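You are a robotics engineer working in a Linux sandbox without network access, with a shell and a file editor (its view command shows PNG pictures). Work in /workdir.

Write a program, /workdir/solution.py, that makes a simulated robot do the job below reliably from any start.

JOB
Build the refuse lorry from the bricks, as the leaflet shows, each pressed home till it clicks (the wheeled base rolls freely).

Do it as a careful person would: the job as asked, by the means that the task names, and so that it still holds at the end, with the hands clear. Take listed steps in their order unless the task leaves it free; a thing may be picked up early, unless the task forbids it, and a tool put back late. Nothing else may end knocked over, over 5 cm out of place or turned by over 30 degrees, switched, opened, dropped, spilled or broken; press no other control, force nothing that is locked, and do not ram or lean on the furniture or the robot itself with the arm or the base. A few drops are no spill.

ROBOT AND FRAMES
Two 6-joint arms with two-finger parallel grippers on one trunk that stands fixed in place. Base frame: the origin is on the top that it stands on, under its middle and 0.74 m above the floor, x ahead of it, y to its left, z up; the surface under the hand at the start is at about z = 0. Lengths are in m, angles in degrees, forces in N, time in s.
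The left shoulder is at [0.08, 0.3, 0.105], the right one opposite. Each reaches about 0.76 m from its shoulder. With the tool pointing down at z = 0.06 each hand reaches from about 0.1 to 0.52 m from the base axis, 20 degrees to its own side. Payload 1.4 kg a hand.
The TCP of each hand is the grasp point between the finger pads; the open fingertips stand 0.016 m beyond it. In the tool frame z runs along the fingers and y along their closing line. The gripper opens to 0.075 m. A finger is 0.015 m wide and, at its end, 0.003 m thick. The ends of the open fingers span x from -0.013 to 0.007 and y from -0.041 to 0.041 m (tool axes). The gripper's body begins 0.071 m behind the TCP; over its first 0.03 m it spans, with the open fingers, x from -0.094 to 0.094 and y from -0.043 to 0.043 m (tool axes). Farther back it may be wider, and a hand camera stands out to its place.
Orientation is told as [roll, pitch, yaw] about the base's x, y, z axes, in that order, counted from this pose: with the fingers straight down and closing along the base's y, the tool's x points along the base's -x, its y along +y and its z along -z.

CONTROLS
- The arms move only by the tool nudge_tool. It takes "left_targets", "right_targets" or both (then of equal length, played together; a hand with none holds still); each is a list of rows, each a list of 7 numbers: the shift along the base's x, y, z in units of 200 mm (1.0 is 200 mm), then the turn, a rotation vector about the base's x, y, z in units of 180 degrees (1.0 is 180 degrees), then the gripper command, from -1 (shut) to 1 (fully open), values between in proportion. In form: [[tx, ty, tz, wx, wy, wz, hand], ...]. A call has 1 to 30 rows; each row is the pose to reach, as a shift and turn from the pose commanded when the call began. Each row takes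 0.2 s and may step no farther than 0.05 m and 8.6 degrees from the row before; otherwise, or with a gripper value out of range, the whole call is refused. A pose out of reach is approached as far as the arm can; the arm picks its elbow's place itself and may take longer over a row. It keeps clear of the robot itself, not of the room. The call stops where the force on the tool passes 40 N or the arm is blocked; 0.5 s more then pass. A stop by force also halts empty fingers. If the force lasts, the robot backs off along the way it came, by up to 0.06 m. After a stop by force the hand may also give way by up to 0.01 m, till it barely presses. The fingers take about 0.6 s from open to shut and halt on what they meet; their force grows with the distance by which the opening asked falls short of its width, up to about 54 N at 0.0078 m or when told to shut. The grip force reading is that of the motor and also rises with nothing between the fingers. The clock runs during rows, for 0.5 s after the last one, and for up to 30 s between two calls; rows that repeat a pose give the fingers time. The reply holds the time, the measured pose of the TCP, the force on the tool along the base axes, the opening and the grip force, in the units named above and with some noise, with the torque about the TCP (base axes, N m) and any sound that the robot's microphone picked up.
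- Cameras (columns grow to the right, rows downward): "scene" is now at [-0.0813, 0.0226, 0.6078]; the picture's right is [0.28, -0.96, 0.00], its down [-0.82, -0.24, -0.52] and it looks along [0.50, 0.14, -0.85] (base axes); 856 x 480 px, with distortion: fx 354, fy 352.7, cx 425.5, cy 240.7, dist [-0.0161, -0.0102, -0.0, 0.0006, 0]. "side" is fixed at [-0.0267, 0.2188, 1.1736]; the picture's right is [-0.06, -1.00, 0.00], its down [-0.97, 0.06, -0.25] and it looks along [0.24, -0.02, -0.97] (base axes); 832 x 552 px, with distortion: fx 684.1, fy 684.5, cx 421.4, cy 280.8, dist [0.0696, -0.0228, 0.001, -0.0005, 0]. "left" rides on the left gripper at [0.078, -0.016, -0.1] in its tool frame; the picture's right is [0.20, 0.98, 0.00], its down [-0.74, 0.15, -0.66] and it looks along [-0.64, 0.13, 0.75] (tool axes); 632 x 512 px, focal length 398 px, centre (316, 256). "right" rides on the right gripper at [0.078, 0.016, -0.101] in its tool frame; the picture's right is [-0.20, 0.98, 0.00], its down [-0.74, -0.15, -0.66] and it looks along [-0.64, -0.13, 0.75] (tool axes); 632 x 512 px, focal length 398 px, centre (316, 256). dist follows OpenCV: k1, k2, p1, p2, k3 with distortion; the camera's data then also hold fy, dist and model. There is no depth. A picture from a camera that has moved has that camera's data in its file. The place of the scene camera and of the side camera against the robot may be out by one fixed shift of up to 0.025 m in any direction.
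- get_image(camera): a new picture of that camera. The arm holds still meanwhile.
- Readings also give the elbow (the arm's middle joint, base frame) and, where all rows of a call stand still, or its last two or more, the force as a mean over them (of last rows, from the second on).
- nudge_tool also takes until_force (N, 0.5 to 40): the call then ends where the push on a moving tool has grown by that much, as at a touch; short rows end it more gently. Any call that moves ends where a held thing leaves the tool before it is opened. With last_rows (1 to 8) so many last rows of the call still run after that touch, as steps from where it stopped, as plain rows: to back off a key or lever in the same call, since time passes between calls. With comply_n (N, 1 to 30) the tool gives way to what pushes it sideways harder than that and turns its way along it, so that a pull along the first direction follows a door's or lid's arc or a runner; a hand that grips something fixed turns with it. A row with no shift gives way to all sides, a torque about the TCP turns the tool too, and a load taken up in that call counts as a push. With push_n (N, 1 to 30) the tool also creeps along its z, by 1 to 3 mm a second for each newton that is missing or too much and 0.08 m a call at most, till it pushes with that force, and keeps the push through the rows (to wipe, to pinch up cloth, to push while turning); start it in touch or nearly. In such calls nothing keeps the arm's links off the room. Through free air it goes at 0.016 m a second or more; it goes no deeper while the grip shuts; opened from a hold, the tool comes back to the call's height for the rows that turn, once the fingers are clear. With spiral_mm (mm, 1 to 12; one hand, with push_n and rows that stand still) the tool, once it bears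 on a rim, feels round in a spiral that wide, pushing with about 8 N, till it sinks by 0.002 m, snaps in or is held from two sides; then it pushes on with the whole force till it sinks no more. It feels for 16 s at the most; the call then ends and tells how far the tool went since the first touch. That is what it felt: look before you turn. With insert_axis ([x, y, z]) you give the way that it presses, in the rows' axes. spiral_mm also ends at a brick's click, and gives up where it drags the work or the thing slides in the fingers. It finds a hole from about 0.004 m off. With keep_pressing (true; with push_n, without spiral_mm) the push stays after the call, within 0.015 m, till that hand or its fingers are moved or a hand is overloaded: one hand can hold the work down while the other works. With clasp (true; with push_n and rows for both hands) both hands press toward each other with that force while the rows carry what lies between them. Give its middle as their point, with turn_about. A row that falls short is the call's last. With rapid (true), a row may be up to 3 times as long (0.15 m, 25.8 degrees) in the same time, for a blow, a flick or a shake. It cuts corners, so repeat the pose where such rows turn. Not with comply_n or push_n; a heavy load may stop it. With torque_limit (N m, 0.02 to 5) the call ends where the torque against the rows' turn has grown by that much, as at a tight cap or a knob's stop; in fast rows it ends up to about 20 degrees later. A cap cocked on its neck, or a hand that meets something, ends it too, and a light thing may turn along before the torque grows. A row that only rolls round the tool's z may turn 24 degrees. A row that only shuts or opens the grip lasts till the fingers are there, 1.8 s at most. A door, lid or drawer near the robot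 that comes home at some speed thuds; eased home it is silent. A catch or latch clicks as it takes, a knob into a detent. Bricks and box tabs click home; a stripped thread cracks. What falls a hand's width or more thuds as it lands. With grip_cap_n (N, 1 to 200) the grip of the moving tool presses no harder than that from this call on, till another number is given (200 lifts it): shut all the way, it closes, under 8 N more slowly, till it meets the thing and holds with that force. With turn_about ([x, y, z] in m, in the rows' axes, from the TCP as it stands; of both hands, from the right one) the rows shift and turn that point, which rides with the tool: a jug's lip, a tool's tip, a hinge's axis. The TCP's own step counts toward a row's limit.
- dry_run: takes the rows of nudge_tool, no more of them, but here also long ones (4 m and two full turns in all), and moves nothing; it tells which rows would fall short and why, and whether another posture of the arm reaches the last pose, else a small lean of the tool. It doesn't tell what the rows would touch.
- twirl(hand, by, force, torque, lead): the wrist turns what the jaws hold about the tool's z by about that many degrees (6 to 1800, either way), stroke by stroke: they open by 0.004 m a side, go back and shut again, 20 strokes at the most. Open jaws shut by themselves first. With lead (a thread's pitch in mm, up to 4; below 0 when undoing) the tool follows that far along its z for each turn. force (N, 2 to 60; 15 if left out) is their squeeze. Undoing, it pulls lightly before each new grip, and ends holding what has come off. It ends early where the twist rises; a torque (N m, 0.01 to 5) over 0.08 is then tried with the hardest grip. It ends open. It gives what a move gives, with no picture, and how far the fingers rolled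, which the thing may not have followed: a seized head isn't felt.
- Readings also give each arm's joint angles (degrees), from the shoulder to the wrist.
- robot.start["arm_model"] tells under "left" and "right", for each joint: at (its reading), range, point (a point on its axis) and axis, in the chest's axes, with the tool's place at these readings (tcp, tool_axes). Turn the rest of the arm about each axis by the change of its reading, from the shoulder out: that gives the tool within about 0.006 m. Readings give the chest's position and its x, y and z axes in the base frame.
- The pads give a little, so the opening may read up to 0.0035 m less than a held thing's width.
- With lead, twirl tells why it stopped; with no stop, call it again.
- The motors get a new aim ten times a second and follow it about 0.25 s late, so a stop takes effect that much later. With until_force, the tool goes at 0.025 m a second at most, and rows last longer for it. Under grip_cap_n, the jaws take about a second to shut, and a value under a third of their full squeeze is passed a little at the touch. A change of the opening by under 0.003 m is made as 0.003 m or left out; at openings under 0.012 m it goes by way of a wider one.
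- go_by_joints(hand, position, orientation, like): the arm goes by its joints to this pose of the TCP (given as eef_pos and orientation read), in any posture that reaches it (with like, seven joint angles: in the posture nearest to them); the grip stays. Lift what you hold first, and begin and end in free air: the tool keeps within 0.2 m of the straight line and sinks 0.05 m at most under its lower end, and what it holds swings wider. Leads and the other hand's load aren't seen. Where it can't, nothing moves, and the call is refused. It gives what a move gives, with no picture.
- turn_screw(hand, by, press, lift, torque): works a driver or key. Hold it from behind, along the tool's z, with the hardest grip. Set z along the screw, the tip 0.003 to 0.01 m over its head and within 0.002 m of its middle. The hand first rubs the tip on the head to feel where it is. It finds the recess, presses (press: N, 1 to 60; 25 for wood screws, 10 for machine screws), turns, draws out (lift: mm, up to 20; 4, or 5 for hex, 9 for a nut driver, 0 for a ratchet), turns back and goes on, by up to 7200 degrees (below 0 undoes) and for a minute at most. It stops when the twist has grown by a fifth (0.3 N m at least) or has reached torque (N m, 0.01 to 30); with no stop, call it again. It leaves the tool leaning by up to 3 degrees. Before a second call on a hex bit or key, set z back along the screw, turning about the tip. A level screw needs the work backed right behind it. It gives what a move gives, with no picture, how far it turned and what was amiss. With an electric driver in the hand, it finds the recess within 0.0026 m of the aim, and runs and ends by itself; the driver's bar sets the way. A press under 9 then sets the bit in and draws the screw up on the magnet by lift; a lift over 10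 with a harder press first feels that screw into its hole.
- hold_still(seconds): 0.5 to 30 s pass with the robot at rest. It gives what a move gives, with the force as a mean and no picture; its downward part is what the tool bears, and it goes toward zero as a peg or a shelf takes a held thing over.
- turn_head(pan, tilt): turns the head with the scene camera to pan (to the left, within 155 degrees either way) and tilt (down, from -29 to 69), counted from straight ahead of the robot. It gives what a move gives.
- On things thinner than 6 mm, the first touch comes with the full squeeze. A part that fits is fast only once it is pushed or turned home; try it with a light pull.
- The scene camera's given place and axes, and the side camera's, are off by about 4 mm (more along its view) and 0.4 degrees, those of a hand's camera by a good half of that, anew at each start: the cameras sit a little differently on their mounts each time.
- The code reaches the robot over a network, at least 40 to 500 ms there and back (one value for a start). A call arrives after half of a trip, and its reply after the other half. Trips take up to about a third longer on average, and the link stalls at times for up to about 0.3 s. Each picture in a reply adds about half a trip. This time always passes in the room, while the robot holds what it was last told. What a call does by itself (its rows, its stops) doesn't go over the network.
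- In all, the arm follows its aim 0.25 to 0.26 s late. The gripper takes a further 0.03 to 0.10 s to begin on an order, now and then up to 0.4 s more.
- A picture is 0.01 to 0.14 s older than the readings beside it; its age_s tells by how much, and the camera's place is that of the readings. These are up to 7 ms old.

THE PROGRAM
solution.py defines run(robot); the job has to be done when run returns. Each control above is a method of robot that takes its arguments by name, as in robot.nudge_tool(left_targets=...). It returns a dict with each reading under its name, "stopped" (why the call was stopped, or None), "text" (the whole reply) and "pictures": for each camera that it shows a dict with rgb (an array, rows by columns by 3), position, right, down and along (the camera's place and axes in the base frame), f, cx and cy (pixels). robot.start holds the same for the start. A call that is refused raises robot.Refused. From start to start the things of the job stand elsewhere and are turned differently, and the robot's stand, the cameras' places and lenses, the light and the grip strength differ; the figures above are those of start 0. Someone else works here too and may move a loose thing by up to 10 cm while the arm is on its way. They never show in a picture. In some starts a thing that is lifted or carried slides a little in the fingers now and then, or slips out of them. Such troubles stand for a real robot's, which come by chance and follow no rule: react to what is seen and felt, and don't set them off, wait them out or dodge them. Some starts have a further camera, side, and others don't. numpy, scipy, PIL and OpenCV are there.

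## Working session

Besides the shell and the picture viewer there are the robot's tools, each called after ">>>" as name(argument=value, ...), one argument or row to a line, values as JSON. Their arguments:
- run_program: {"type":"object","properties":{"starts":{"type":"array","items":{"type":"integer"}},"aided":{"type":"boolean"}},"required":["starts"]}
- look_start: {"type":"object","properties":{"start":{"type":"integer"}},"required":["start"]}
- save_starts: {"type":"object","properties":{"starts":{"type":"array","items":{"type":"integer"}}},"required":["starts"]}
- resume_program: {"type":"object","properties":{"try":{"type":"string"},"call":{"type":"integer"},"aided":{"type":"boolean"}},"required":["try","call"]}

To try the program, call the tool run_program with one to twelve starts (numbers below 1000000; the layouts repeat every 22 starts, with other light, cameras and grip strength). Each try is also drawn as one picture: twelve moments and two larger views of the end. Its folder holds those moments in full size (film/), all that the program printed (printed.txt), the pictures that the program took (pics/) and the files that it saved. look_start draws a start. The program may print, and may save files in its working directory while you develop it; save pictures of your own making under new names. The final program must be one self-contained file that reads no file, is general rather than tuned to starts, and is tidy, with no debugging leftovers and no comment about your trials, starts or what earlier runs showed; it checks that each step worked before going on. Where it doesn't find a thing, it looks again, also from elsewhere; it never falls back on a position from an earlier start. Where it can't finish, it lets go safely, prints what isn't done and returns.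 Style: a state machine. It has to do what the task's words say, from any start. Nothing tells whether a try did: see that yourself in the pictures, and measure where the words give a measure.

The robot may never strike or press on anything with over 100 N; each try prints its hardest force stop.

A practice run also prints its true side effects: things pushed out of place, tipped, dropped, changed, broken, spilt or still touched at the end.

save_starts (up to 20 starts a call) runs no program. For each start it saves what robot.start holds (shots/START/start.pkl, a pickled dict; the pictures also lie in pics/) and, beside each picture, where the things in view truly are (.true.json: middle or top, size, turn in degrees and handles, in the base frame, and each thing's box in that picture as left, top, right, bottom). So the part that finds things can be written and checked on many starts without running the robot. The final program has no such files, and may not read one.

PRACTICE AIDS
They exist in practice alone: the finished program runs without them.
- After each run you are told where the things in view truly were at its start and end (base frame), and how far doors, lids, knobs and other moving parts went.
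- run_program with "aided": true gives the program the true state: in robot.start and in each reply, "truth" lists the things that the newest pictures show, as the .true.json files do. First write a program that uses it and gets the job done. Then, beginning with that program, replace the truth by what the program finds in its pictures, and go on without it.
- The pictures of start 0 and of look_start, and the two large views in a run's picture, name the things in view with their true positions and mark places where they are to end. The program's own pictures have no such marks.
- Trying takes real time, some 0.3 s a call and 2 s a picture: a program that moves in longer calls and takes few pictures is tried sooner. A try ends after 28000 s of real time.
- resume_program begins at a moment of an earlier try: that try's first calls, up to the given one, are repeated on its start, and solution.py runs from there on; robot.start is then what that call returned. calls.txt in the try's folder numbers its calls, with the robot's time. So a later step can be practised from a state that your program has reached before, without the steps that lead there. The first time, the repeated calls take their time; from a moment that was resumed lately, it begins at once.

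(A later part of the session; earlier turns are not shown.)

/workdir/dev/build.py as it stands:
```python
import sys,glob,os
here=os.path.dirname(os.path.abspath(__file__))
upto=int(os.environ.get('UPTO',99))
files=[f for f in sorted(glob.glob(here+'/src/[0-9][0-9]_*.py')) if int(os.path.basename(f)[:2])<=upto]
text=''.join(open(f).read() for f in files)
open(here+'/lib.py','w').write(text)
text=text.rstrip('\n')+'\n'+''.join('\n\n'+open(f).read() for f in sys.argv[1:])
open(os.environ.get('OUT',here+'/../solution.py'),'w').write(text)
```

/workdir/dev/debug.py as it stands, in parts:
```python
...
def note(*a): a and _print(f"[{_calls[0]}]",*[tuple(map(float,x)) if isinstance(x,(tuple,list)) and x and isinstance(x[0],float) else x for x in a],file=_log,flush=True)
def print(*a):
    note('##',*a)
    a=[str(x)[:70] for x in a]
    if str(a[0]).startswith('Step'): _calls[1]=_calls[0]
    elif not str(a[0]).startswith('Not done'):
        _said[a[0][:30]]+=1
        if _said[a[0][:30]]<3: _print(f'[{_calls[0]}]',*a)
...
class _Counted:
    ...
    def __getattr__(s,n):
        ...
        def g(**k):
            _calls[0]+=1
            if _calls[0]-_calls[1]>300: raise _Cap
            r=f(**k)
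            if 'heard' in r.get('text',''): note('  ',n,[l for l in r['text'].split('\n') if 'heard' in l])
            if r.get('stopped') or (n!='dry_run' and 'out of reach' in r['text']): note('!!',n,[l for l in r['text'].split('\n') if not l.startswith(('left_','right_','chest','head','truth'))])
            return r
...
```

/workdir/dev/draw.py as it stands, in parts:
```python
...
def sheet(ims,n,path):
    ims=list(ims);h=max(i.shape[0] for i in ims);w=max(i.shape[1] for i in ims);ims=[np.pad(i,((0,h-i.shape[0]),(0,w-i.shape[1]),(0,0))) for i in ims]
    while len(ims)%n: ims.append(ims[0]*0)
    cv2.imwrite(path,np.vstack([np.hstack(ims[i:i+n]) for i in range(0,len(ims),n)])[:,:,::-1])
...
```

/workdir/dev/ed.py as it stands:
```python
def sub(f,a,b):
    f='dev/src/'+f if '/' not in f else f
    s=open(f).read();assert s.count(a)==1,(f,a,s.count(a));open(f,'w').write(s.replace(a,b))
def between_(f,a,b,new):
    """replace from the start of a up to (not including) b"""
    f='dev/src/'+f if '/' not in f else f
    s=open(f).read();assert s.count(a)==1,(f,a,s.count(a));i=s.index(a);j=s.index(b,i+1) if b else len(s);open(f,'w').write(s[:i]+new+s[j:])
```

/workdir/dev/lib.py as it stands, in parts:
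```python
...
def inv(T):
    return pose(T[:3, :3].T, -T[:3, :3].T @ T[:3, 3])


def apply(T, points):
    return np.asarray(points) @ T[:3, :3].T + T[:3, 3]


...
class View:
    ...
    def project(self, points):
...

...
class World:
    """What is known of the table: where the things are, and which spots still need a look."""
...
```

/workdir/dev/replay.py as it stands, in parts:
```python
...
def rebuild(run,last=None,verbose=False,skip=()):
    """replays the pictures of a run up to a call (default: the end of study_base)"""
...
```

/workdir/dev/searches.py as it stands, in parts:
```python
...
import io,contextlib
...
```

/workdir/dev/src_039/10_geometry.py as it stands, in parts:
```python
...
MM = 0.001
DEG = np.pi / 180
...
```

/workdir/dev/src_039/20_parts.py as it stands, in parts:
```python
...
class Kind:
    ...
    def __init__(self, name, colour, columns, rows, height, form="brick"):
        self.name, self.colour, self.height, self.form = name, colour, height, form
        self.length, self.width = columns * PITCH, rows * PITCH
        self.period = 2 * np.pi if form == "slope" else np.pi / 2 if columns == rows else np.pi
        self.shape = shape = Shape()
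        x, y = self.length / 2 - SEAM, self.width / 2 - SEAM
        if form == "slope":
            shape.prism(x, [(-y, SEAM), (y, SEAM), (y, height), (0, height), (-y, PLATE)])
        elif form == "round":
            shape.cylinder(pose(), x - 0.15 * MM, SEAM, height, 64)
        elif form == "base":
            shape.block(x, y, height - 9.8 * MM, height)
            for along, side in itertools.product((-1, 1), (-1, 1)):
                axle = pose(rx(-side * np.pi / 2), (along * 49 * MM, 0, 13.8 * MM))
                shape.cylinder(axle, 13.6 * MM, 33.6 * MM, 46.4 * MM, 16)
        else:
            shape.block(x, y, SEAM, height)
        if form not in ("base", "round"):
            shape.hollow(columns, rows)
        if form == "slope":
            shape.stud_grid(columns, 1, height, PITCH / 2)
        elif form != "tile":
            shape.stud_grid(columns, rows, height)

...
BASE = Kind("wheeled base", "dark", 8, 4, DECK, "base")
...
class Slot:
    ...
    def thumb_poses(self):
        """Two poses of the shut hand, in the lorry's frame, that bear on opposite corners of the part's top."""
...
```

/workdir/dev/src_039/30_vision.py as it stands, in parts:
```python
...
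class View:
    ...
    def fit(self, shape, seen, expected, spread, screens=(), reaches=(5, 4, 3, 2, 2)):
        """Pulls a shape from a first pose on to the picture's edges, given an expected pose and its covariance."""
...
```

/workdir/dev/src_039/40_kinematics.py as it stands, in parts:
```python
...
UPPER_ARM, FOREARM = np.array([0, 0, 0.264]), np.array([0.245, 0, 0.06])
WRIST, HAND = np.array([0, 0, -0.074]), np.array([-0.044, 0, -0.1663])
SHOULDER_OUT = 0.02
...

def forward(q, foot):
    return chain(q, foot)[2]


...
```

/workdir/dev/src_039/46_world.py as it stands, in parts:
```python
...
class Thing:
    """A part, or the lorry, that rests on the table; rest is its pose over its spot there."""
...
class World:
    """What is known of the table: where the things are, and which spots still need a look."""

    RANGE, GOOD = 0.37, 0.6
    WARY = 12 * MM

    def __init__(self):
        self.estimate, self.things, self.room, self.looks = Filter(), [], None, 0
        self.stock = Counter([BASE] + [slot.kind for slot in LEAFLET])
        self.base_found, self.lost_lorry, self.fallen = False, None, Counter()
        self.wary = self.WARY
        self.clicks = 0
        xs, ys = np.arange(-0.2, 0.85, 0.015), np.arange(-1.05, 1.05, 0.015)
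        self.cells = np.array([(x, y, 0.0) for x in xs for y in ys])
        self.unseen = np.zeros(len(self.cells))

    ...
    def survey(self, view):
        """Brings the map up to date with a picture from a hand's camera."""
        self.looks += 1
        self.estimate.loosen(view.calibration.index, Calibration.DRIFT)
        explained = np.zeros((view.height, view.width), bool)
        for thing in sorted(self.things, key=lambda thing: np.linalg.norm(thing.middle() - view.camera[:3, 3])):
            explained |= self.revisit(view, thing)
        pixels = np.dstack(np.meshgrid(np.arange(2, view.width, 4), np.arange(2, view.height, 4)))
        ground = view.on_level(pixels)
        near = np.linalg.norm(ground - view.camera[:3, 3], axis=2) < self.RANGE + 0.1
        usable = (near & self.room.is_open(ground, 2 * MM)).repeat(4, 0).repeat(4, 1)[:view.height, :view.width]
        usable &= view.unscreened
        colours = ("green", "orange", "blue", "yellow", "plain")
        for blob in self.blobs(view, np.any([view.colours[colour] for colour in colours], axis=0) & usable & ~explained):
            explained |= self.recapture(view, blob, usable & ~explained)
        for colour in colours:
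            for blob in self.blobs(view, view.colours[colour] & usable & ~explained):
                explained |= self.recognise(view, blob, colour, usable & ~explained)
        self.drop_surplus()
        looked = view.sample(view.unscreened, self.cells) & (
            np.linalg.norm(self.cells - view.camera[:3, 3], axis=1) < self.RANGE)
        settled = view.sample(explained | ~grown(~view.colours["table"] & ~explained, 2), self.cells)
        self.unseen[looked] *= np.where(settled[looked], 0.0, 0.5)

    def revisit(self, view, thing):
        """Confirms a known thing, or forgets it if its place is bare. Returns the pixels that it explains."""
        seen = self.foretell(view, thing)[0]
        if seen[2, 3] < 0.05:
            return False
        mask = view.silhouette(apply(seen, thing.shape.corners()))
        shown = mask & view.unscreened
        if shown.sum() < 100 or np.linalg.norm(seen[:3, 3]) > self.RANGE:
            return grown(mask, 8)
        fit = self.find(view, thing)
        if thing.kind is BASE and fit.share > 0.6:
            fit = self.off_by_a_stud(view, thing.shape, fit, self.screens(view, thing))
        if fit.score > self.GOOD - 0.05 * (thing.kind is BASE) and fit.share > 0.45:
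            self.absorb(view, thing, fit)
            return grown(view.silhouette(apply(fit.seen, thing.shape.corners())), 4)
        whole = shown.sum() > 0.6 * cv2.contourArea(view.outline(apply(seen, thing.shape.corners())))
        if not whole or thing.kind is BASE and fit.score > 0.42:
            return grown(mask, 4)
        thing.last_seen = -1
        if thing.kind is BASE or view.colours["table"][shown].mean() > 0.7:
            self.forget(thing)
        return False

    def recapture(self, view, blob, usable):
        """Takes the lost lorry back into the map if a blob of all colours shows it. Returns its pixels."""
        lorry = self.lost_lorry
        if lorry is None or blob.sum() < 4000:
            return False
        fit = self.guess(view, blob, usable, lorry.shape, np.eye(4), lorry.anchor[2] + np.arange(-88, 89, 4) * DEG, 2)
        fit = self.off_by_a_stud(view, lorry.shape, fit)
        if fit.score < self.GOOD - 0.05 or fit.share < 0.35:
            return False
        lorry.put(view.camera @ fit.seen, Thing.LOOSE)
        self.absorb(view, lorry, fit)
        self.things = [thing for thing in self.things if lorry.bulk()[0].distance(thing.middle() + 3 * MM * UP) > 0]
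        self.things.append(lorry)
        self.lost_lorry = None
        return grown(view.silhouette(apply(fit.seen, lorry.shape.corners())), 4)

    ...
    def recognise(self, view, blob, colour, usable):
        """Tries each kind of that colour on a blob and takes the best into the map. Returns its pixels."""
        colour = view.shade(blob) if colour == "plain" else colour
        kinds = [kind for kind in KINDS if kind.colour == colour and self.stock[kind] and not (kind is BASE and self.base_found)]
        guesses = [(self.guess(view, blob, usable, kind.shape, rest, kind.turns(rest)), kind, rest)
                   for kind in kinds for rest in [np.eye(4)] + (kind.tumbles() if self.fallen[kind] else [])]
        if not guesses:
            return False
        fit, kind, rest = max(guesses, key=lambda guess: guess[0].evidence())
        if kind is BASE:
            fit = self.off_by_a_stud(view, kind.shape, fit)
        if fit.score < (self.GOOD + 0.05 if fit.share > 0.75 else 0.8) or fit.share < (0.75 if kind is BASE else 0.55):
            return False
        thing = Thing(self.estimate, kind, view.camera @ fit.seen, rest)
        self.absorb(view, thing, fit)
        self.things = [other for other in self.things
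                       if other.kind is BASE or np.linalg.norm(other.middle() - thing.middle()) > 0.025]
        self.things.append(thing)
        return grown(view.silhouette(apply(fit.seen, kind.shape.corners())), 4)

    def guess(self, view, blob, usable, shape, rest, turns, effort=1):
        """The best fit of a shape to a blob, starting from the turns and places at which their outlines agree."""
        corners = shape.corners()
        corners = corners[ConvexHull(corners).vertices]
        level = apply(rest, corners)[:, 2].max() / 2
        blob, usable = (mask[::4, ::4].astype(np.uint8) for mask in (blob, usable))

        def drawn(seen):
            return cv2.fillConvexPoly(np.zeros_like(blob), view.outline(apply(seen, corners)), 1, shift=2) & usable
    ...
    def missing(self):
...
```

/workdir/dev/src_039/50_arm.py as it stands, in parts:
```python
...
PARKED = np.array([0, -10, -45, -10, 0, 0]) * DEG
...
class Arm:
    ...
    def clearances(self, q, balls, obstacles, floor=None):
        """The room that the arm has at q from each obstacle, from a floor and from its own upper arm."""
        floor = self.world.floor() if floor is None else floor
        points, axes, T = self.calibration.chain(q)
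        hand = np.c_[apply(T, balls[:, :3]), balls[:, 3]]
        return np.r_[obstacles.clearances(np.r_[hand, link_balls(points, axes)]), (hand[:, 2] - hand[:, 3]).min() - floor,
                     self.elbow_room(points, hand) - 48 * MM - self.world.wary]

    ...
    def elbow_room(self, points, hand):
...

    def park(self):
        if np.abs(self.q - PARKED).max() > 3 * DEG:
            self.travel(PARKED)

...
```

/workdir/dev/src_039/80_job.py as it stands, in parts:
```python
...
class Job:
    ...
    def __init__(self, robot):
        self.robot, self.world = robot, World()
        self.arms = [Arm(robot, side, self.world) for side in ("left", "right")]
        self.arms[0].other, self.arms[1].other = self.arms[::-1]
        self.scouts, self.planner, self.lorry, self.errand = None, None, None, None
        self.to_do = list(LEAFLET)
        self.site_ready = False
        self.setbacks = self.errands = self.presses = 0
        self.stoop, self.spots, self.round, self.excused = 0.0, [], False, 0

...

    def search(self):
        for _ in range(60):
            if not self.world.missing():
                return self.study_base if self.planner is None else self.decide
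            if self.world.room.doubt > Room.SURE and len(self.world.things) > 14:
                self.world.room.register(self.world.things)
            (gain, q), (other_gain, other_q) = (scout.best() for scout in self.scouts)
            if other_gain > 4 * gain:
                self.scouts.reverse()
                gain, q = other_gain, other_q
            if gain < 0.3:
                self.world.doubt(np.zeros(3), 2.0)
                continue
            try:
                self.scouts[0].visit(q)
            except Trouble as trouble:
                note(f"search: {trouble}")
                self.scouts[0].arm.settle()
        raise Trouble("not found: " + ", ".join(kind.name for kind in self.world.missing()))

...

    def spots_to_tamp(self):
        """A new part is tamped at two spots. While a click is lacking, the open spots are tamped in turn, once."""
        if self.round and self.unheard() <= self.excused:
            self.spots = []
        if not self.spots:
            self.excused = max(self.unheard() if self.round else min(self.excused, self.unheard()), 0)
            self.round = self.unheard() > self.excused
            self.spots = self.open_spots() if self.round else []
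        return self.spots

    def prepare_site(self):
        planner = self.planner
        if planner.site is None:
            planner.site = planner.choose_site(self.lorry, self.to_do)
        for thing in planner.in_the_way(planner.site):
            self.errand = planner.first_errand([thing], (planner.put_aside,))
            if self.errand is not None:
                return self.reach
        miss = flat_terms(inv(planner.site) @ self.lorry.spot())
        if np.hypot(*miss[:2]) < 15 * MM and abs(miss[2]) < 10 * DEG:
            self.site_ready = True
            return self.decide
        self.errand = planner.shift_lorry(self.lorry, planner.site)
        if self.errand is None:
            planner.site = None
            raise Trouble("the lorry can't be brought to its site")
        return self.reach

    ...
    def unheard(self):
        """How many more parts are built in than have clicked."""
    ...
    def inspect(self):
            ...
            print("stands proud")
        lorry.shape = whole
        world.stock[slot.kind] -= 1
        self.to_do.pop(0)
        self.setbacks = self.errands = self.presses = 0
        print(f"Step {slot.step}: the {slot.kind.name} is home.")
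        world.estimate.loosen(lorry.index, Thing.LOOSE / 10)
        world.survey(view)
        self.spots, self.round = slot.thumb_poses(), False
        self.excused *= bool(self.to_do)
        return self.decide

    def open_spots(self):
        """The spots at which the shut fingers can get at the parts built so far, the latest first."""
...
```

View /workdir/dev/t.png

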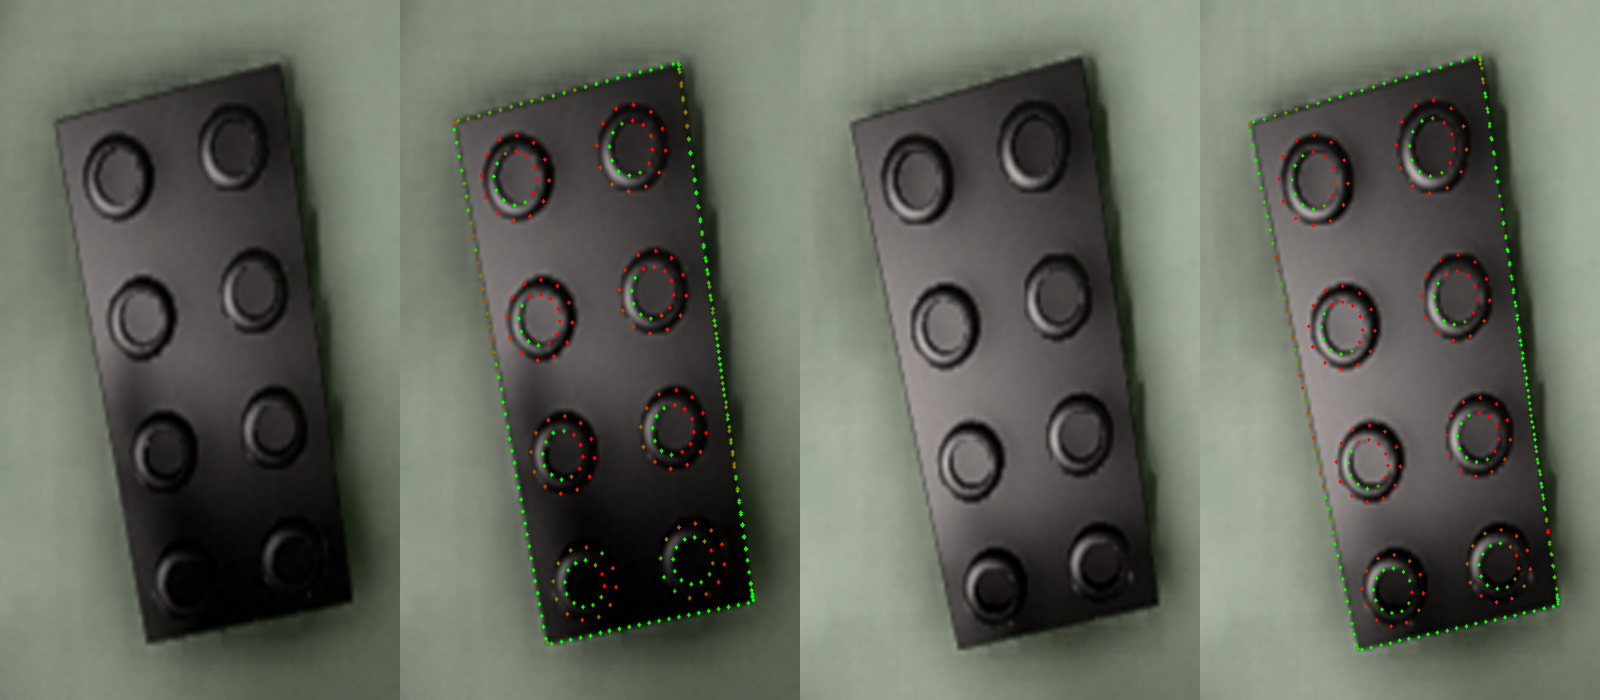

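```bash
cd /workdir; sed 's/^\[[0-9]*\] //' runs/034_start38/notes.txt | cut -c1-100 | sort | uniq -c; cat > /tmp/a.py <<'EOF'
import sys;sys.path.insert(0,'dev');from replay import *
import lib;lib.note=lambda *a:None
run='runs/034_start38'
tgt=np.array([.108,.399,0]);S=World.survey;ims=[]
def sv(w,v):
    near=np.linalg.norm(w.cells-tgt,axis=1)<.03;a=w.unseen[near].sum()
    G=w.guess;F=[]
    def g(view,blob,*k,**kw):
        f=G(view,blob,*k,**kw)
        if np.linalg.norm((view.camera@f.seen)[:2,3]-tgt[:2])<.04: F.append((round(float(f.score),2),round(f.share,2),len(k[1].points)))
        return f
    w.guess=g;S(w,v);del w.guess
    p=apply(inv(v.camera),tgt+[0,0,.02]);px=v.project(p)
    if p[2]>0 and (px>0).all() and (px<[632,410]).all():
        print(w.looks,px.round(),np.linalg.norm(p).round(2),a,w.unseen[near].sum(),F,w.unseen.sum().round(1))
        im=v.rgb.copy();cv2.circle(im,tuple(px.astype(int)),40,(255,0,0),2);ims.append(cv2.resize(im,None,fx=.5,fy=.5))
World.survey=sv
w,L,R,views=rebuild(run,300)
sheet(ims[:20],5,'dev/t.png')
EOF
python3 /tmp/a.py
```

```text
      1 ## search: not found: window frame
      1 > recover 30
      1 > search 2
      1 > search 30
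      1 > view_room 0
      9 search: the left arm has no free way
      2 search: the right arm has no free way
6 [557. 220.] 0.33 6.5 0.75 [(0.0, 0.0, 666), (0.59, 1.0, 492), (0.0, 0.0, 474)] 2058.8
12 [608. 244.] 0.26 0.75 0.375 [(0.0, 0.0, 666), (0.72, 0.53, 492), (0.65, 0.71, 474)] 1224.4
17 [629. 295.] 0.7 0.375 0.375 [] 649.6
39 [594. 278.] 0.39 0.0 0.0 [] 69.1
40 [564. 192.] 0.32 0.0 0.0 [(0.0, 0.0, 666), (0.62, 0.97, 492), (0.0, 0.0, 474)] 69.1
47 [301. 410.] 0.73 0.0 0.0 [] 7.1
49 [ 69. 349.] 0.6 0.0 0.0 [] 7.1
51 [581. 405.] 0.68 0.0 0.0 [] 6.2
58 [610. 117.] 0.29 0.0 0.0 [(0.0, 0.0, 666), (0.75, 0.63, 492), (0.61, 0.61, 474)] 3.9
60 [556. 245.] 0.35 0.0 0.0 [] 2.9
64 [ 94. 241.] 0.25 0.0 0.0 [(0.0, 0.0, 666), (0.68, 0.44, 492), (0.52, 0.49, 474)] 2.3
```

View /workdir/dev/t.png

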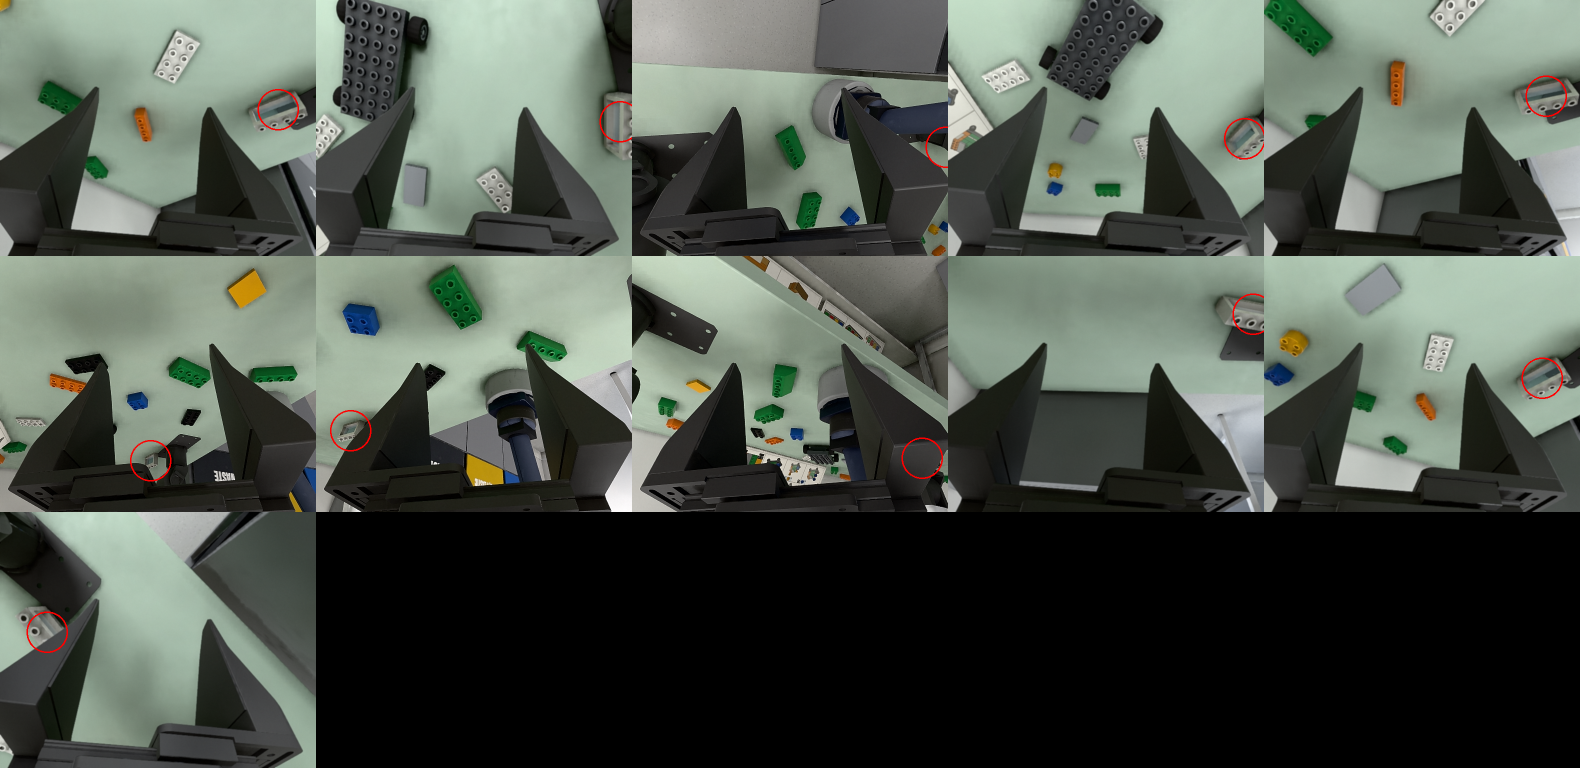

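```bash
cd /workdir; cat > /tmp/e.py <<'EOF'
import sys;sys.path.insert(0,'dev')
from ed import *
# knuckle must stay in front of the swing axis
sub('40_kinematics.py','''def forward(q, foot):''','''def outreach(q):
    """How far the knuckle is ahead of the swing's axis; on that axis a pose no longer tells the swing."""
    return SHOULDER_OUT + sum(link[0] * np.cos(pitch) + link[2] * np.sin(pitch)
                              for link, pitch in zip((UPPER_ARM, FOREARM, WRIST), np.cumsum(q[1:4])))


def forward(q, foot):''')
sub('50_arm.py','''self.elbow_room(points, hand) - 48 * MM - self.world.wary]''','''self.elbow_room(points, hand) - 48 * MM - self.world.wary, outreach(q) - 50 * MM]''')
sub('50_arm.py','''    def park(self):
        if np.abs(self.q - PARKED).max() > 3 * DEG:
''','''    def is_parked(self):
        return np.abs(self.q - PARKED).max() < 3 * DEG

    def park(self):
        if not self.is_parked():
''')
sub('80_job.py','''    def search(self):
''','''    def search(self):
        self.scouts.sort(key=lambda scout: scout.arm.is_parked())
''')
# glare on dark parts
sub('20_parts.py','''        self.period = ''','''        self.good_score = 0.6 if colour != "dark" else 0.55 if form == "base" else 0.5
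        self.period = ''')
sub('46_world.py','RANGE, GOOD = 0.37, 0.6\n    WARY = 12 * MM','RANGE, WARY = 0.37, 12 * MM')
sub('46_world.py','fit.score > self.GOOD - 0.05 * (thing.kind is BASE) and','fit.score > thing.kind.good_score and')
sub('46_world.py','if fit.score < self.GOOD - 0.05 or fit.share < 0.35:','if fit.score < BASE.good_score or fit.share < 0.35:')
between_('46_world.py','        if fit.score < (self.GOOD + 0.05','        thing = Thing(self.estimate, kind, view.camera @ fit.seen, rest)','''        sure = fit.score > (0.65 if fit.share > 0.75 else 0.8) and fit.share > (0.75 if kind is BASE else 0.55)
        if not (sure or self.often_glimpsed(kind, view, fit)):
            return False
''')
sub('46_world.py','''    def guess(self, view, blob''','''    def often_glimpsed(self, kind, view, fit):
        """A doubtful sight of a missing thing calls for a closer look; the third that agrees is believed."""
        if fit.score < 0.53 or fit.share < (0.75 if kind is BASE else 0.5) or kind not in self.missing():
            return False
        point = (view.camera @ fit.seen)[:3, 3]
        earlier = [glimpse for glimpse in self.glimpses if glimpse[0] is kind and np.linalg.norm(glimpse[1] - point) < 15 * MM]
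        self.glimpses.append((kind, point))
        self.unseen[np.linalg.norm(self.cells - point, axis=1) < 25 * MM] = 3.0 * (len(earlier) < 2)
        return len(earlier) in (2, 5, 8)

    def guess(self, view, blob''')
sub('46_world.py','''        self.clicks = 0
''','''        self.clicks, self.glimpses = 0, []
''')
sub('46_world.py','''        self.unseen[looked] *= np.where(settled[looked], 0.0, 0.5)
''','''        self.unseen[looked] *= np.where(settled[looked], 0.0, 0.5)
        for kind, point, look in self.glimpses:
            if look == self.looks and kind in self.missing():
                self.unseen[np.linalg.norm(self.cells - point, axis=1) < 25 * MM] = 3.0
''')
between_('46_world.py','        earlier = [glimpse for','    def guess(self, view, blob','''        self.glimpses.append((kind, point, self.looks))
        agreeing = [other is kind and np.linalg.norm(known - point) < 15 * MM for other, known, _ in self.glimpses]
        return sum(agreeing) % 3 == 0

''')
# tamp only while a click is lacking
between_('80_job.py','    def spots_to_tamp(self):','    def prepare_site(self):','''    def spots_to_tamp(self):
        """While a click is lacking, the open spots are tamped in turn: once, and again when the lorry is complete."""
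        self.excused = min(self.excused, max(self.unheard(), 0))
        if self.unheard() <= self.excused:
            self.spots = None
        elif self.spots is None:
            self.spots = self.open_spots()
        elif not self.spots:
            self.spots, self.excused = None, self.unheard()
        return self.spots

''')
sub('80_job.py','''        self.spots, self.round = slot.thumb_poses(), False
''','')
sub('80_job.py','self.stoop, self.spots, self.round, self.excused = 0.0, [], False, 0','self.stoop, self.spots, self.excused = 0.0, None, 0')
EOF
python3 /tmp/e.py; grep -n "GOOD" dev/src/*; python3 dev/build.py dev/debug.py; for x in "12 1265" "12 1294" "33 896" "33 903" "33 1428" "17 647" "17 654"; do set -- $x; awk -F'[][]' -v a=$2 '$2>=a-12 && $2<=a' runs/039_start$1/notes.txt | grep -v flick | tail -5 | cut -c1-330; echo; done
```

```text
[1259] > grip 70
[1262] held 0.0304 0.74 [-0.6  1.8  1.2  0.9 -0.6 -0.1]
[1262] > put_down 70
[1265] ## put_down: the right arm has no free way
[1265] > recover 70

[1283] > grip 71
[1286] held 0.0307 0.78 [ 2.9  0.8  0.8 -0.2 -0.5  0.3]
[1286] > bring 71
[1294] ## bring: the right arm has no free way
[1294] > recover 72

[891]   tamped [ 0.5 -2.3  8.1  2.7  0.7 -0. ] 0
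[893] > decide 45
[893] > reach 45 left orange 1x4 brick [0.19 0.35 4.01] tilt 16 w 0.064 to [0.33 0.48 4.19]
[896] ## reach: the left arm has no free way
[896] > recover 45

[896] > recover 45
[900] > decide 45
[900] > reach 45 left orange 1x4 brick [0.19 0.35 4.  ] tilt 24 w 0.064 to [0.33 0.48 4.19]
[903] ## reach: the left arm has no free way
[903] > recover 45

[1417] > grip 68
[1420] held 0.0308 0.96 [-0.8 -0.3  1.4  0.2 -0.1 -0.3]
[1420] > bring 68
[1428] ## bring: the left arm has no free way
[1428] > recover 68

[646] poised [ 1.3  1.1  1.1 -0.2  0.3  0.1]
[646] trimmed [ 1.3  1.1  1.1 -0.2  0.3  0.1]
[647] !! nudge_tool ['t: 1082.9', "left hand out of reach, approached as far as the arm can: row 7 (row 7: the arm would meet the robot's body; short by 0.007 m and 0.0 degrees)", "left joints allow a turn about the tool's z of: [60.0, 0.0]"]
[647] ## descend: the left arm fell short: None
[647] > recover 35

[647] > recover 35
[651] > decide 35
[651] > reach 35 left green sloped brick [ 0.09  0.16 -1.45] tilt 8 w 0.032 to [  0.21   0.01 -63.03]
[654] ## reach: the left arm has no free way
[654] > recover 35
```

```bash
cd /workdir; cat > /tmp/e.py <<'EOF'
import sys;sys.path.insert(0,'dev')
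from ed import *
sub('dev/debug.py',"""            if r.get('stopped')""","""            if n=='dry_run' and 'every row is in reach' not in r['text']: note('  dry',len(list(k.values())[0]),[l[:200] for l in r['text'].split('\\n') if 'row' in l][:1])
            if r.get('stopped')""")
EOF
python3 /tmp/e.py; python3 dev/build.py dev/debug.py; python3 -m pyflakes solution.py 2>/dev/null | head; OMP_NUM_THREADS=1 timeout 500 python3 dev/searches.py 039 2>&1 | cut -c1-250;  cat > /tmp/a.py <<'EOF'
import sys;sys.path.insert(0,'dev');from replay import *
import lib;lib.note=lambda *a:None
w,L,R,views=rebuild('runs/034_start38',130);print(w.missing(),[(k.name,p.round(2),n) for k,p,n in w.glimpses])
EOF
python3 /tmp/a.py
```

```text
runs/039_start12 102 last add 102 removed 0 [] err 1.5 [('white one-by-four window frame', 'window frame', 1)] 9
runs/039_start17 46 last add 46 removed 0 [] err 2.7 [('white one-by-four window frame', 'window frame', 5)] 7
runs/039_start33 84 last add 84 removed 0 [] err 2.5 [('white one-by-four window frame', 'window frame', 3)] 7
runs/039_start35 43 last add 43 removed 0 [] err 2.6 [('white one-by-four window frame', 'window frame', 3)] 7
[<lib.Kind object at 0x7f2313065eb0>] [('green 2x4 brick', array([ 0.19, -0.04,  0.  ]), 3), ('black plate', array([0.11, 0.1 , 0.  ]), 3), ('black plate', array([ 0.36,  0.01, -0.  ]), 3), ('window frame', array([0.11, 0.4 , 0.  ]), 6), ('window frame', array([0.11, 0.4 , 0.  ]), 12)]
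```

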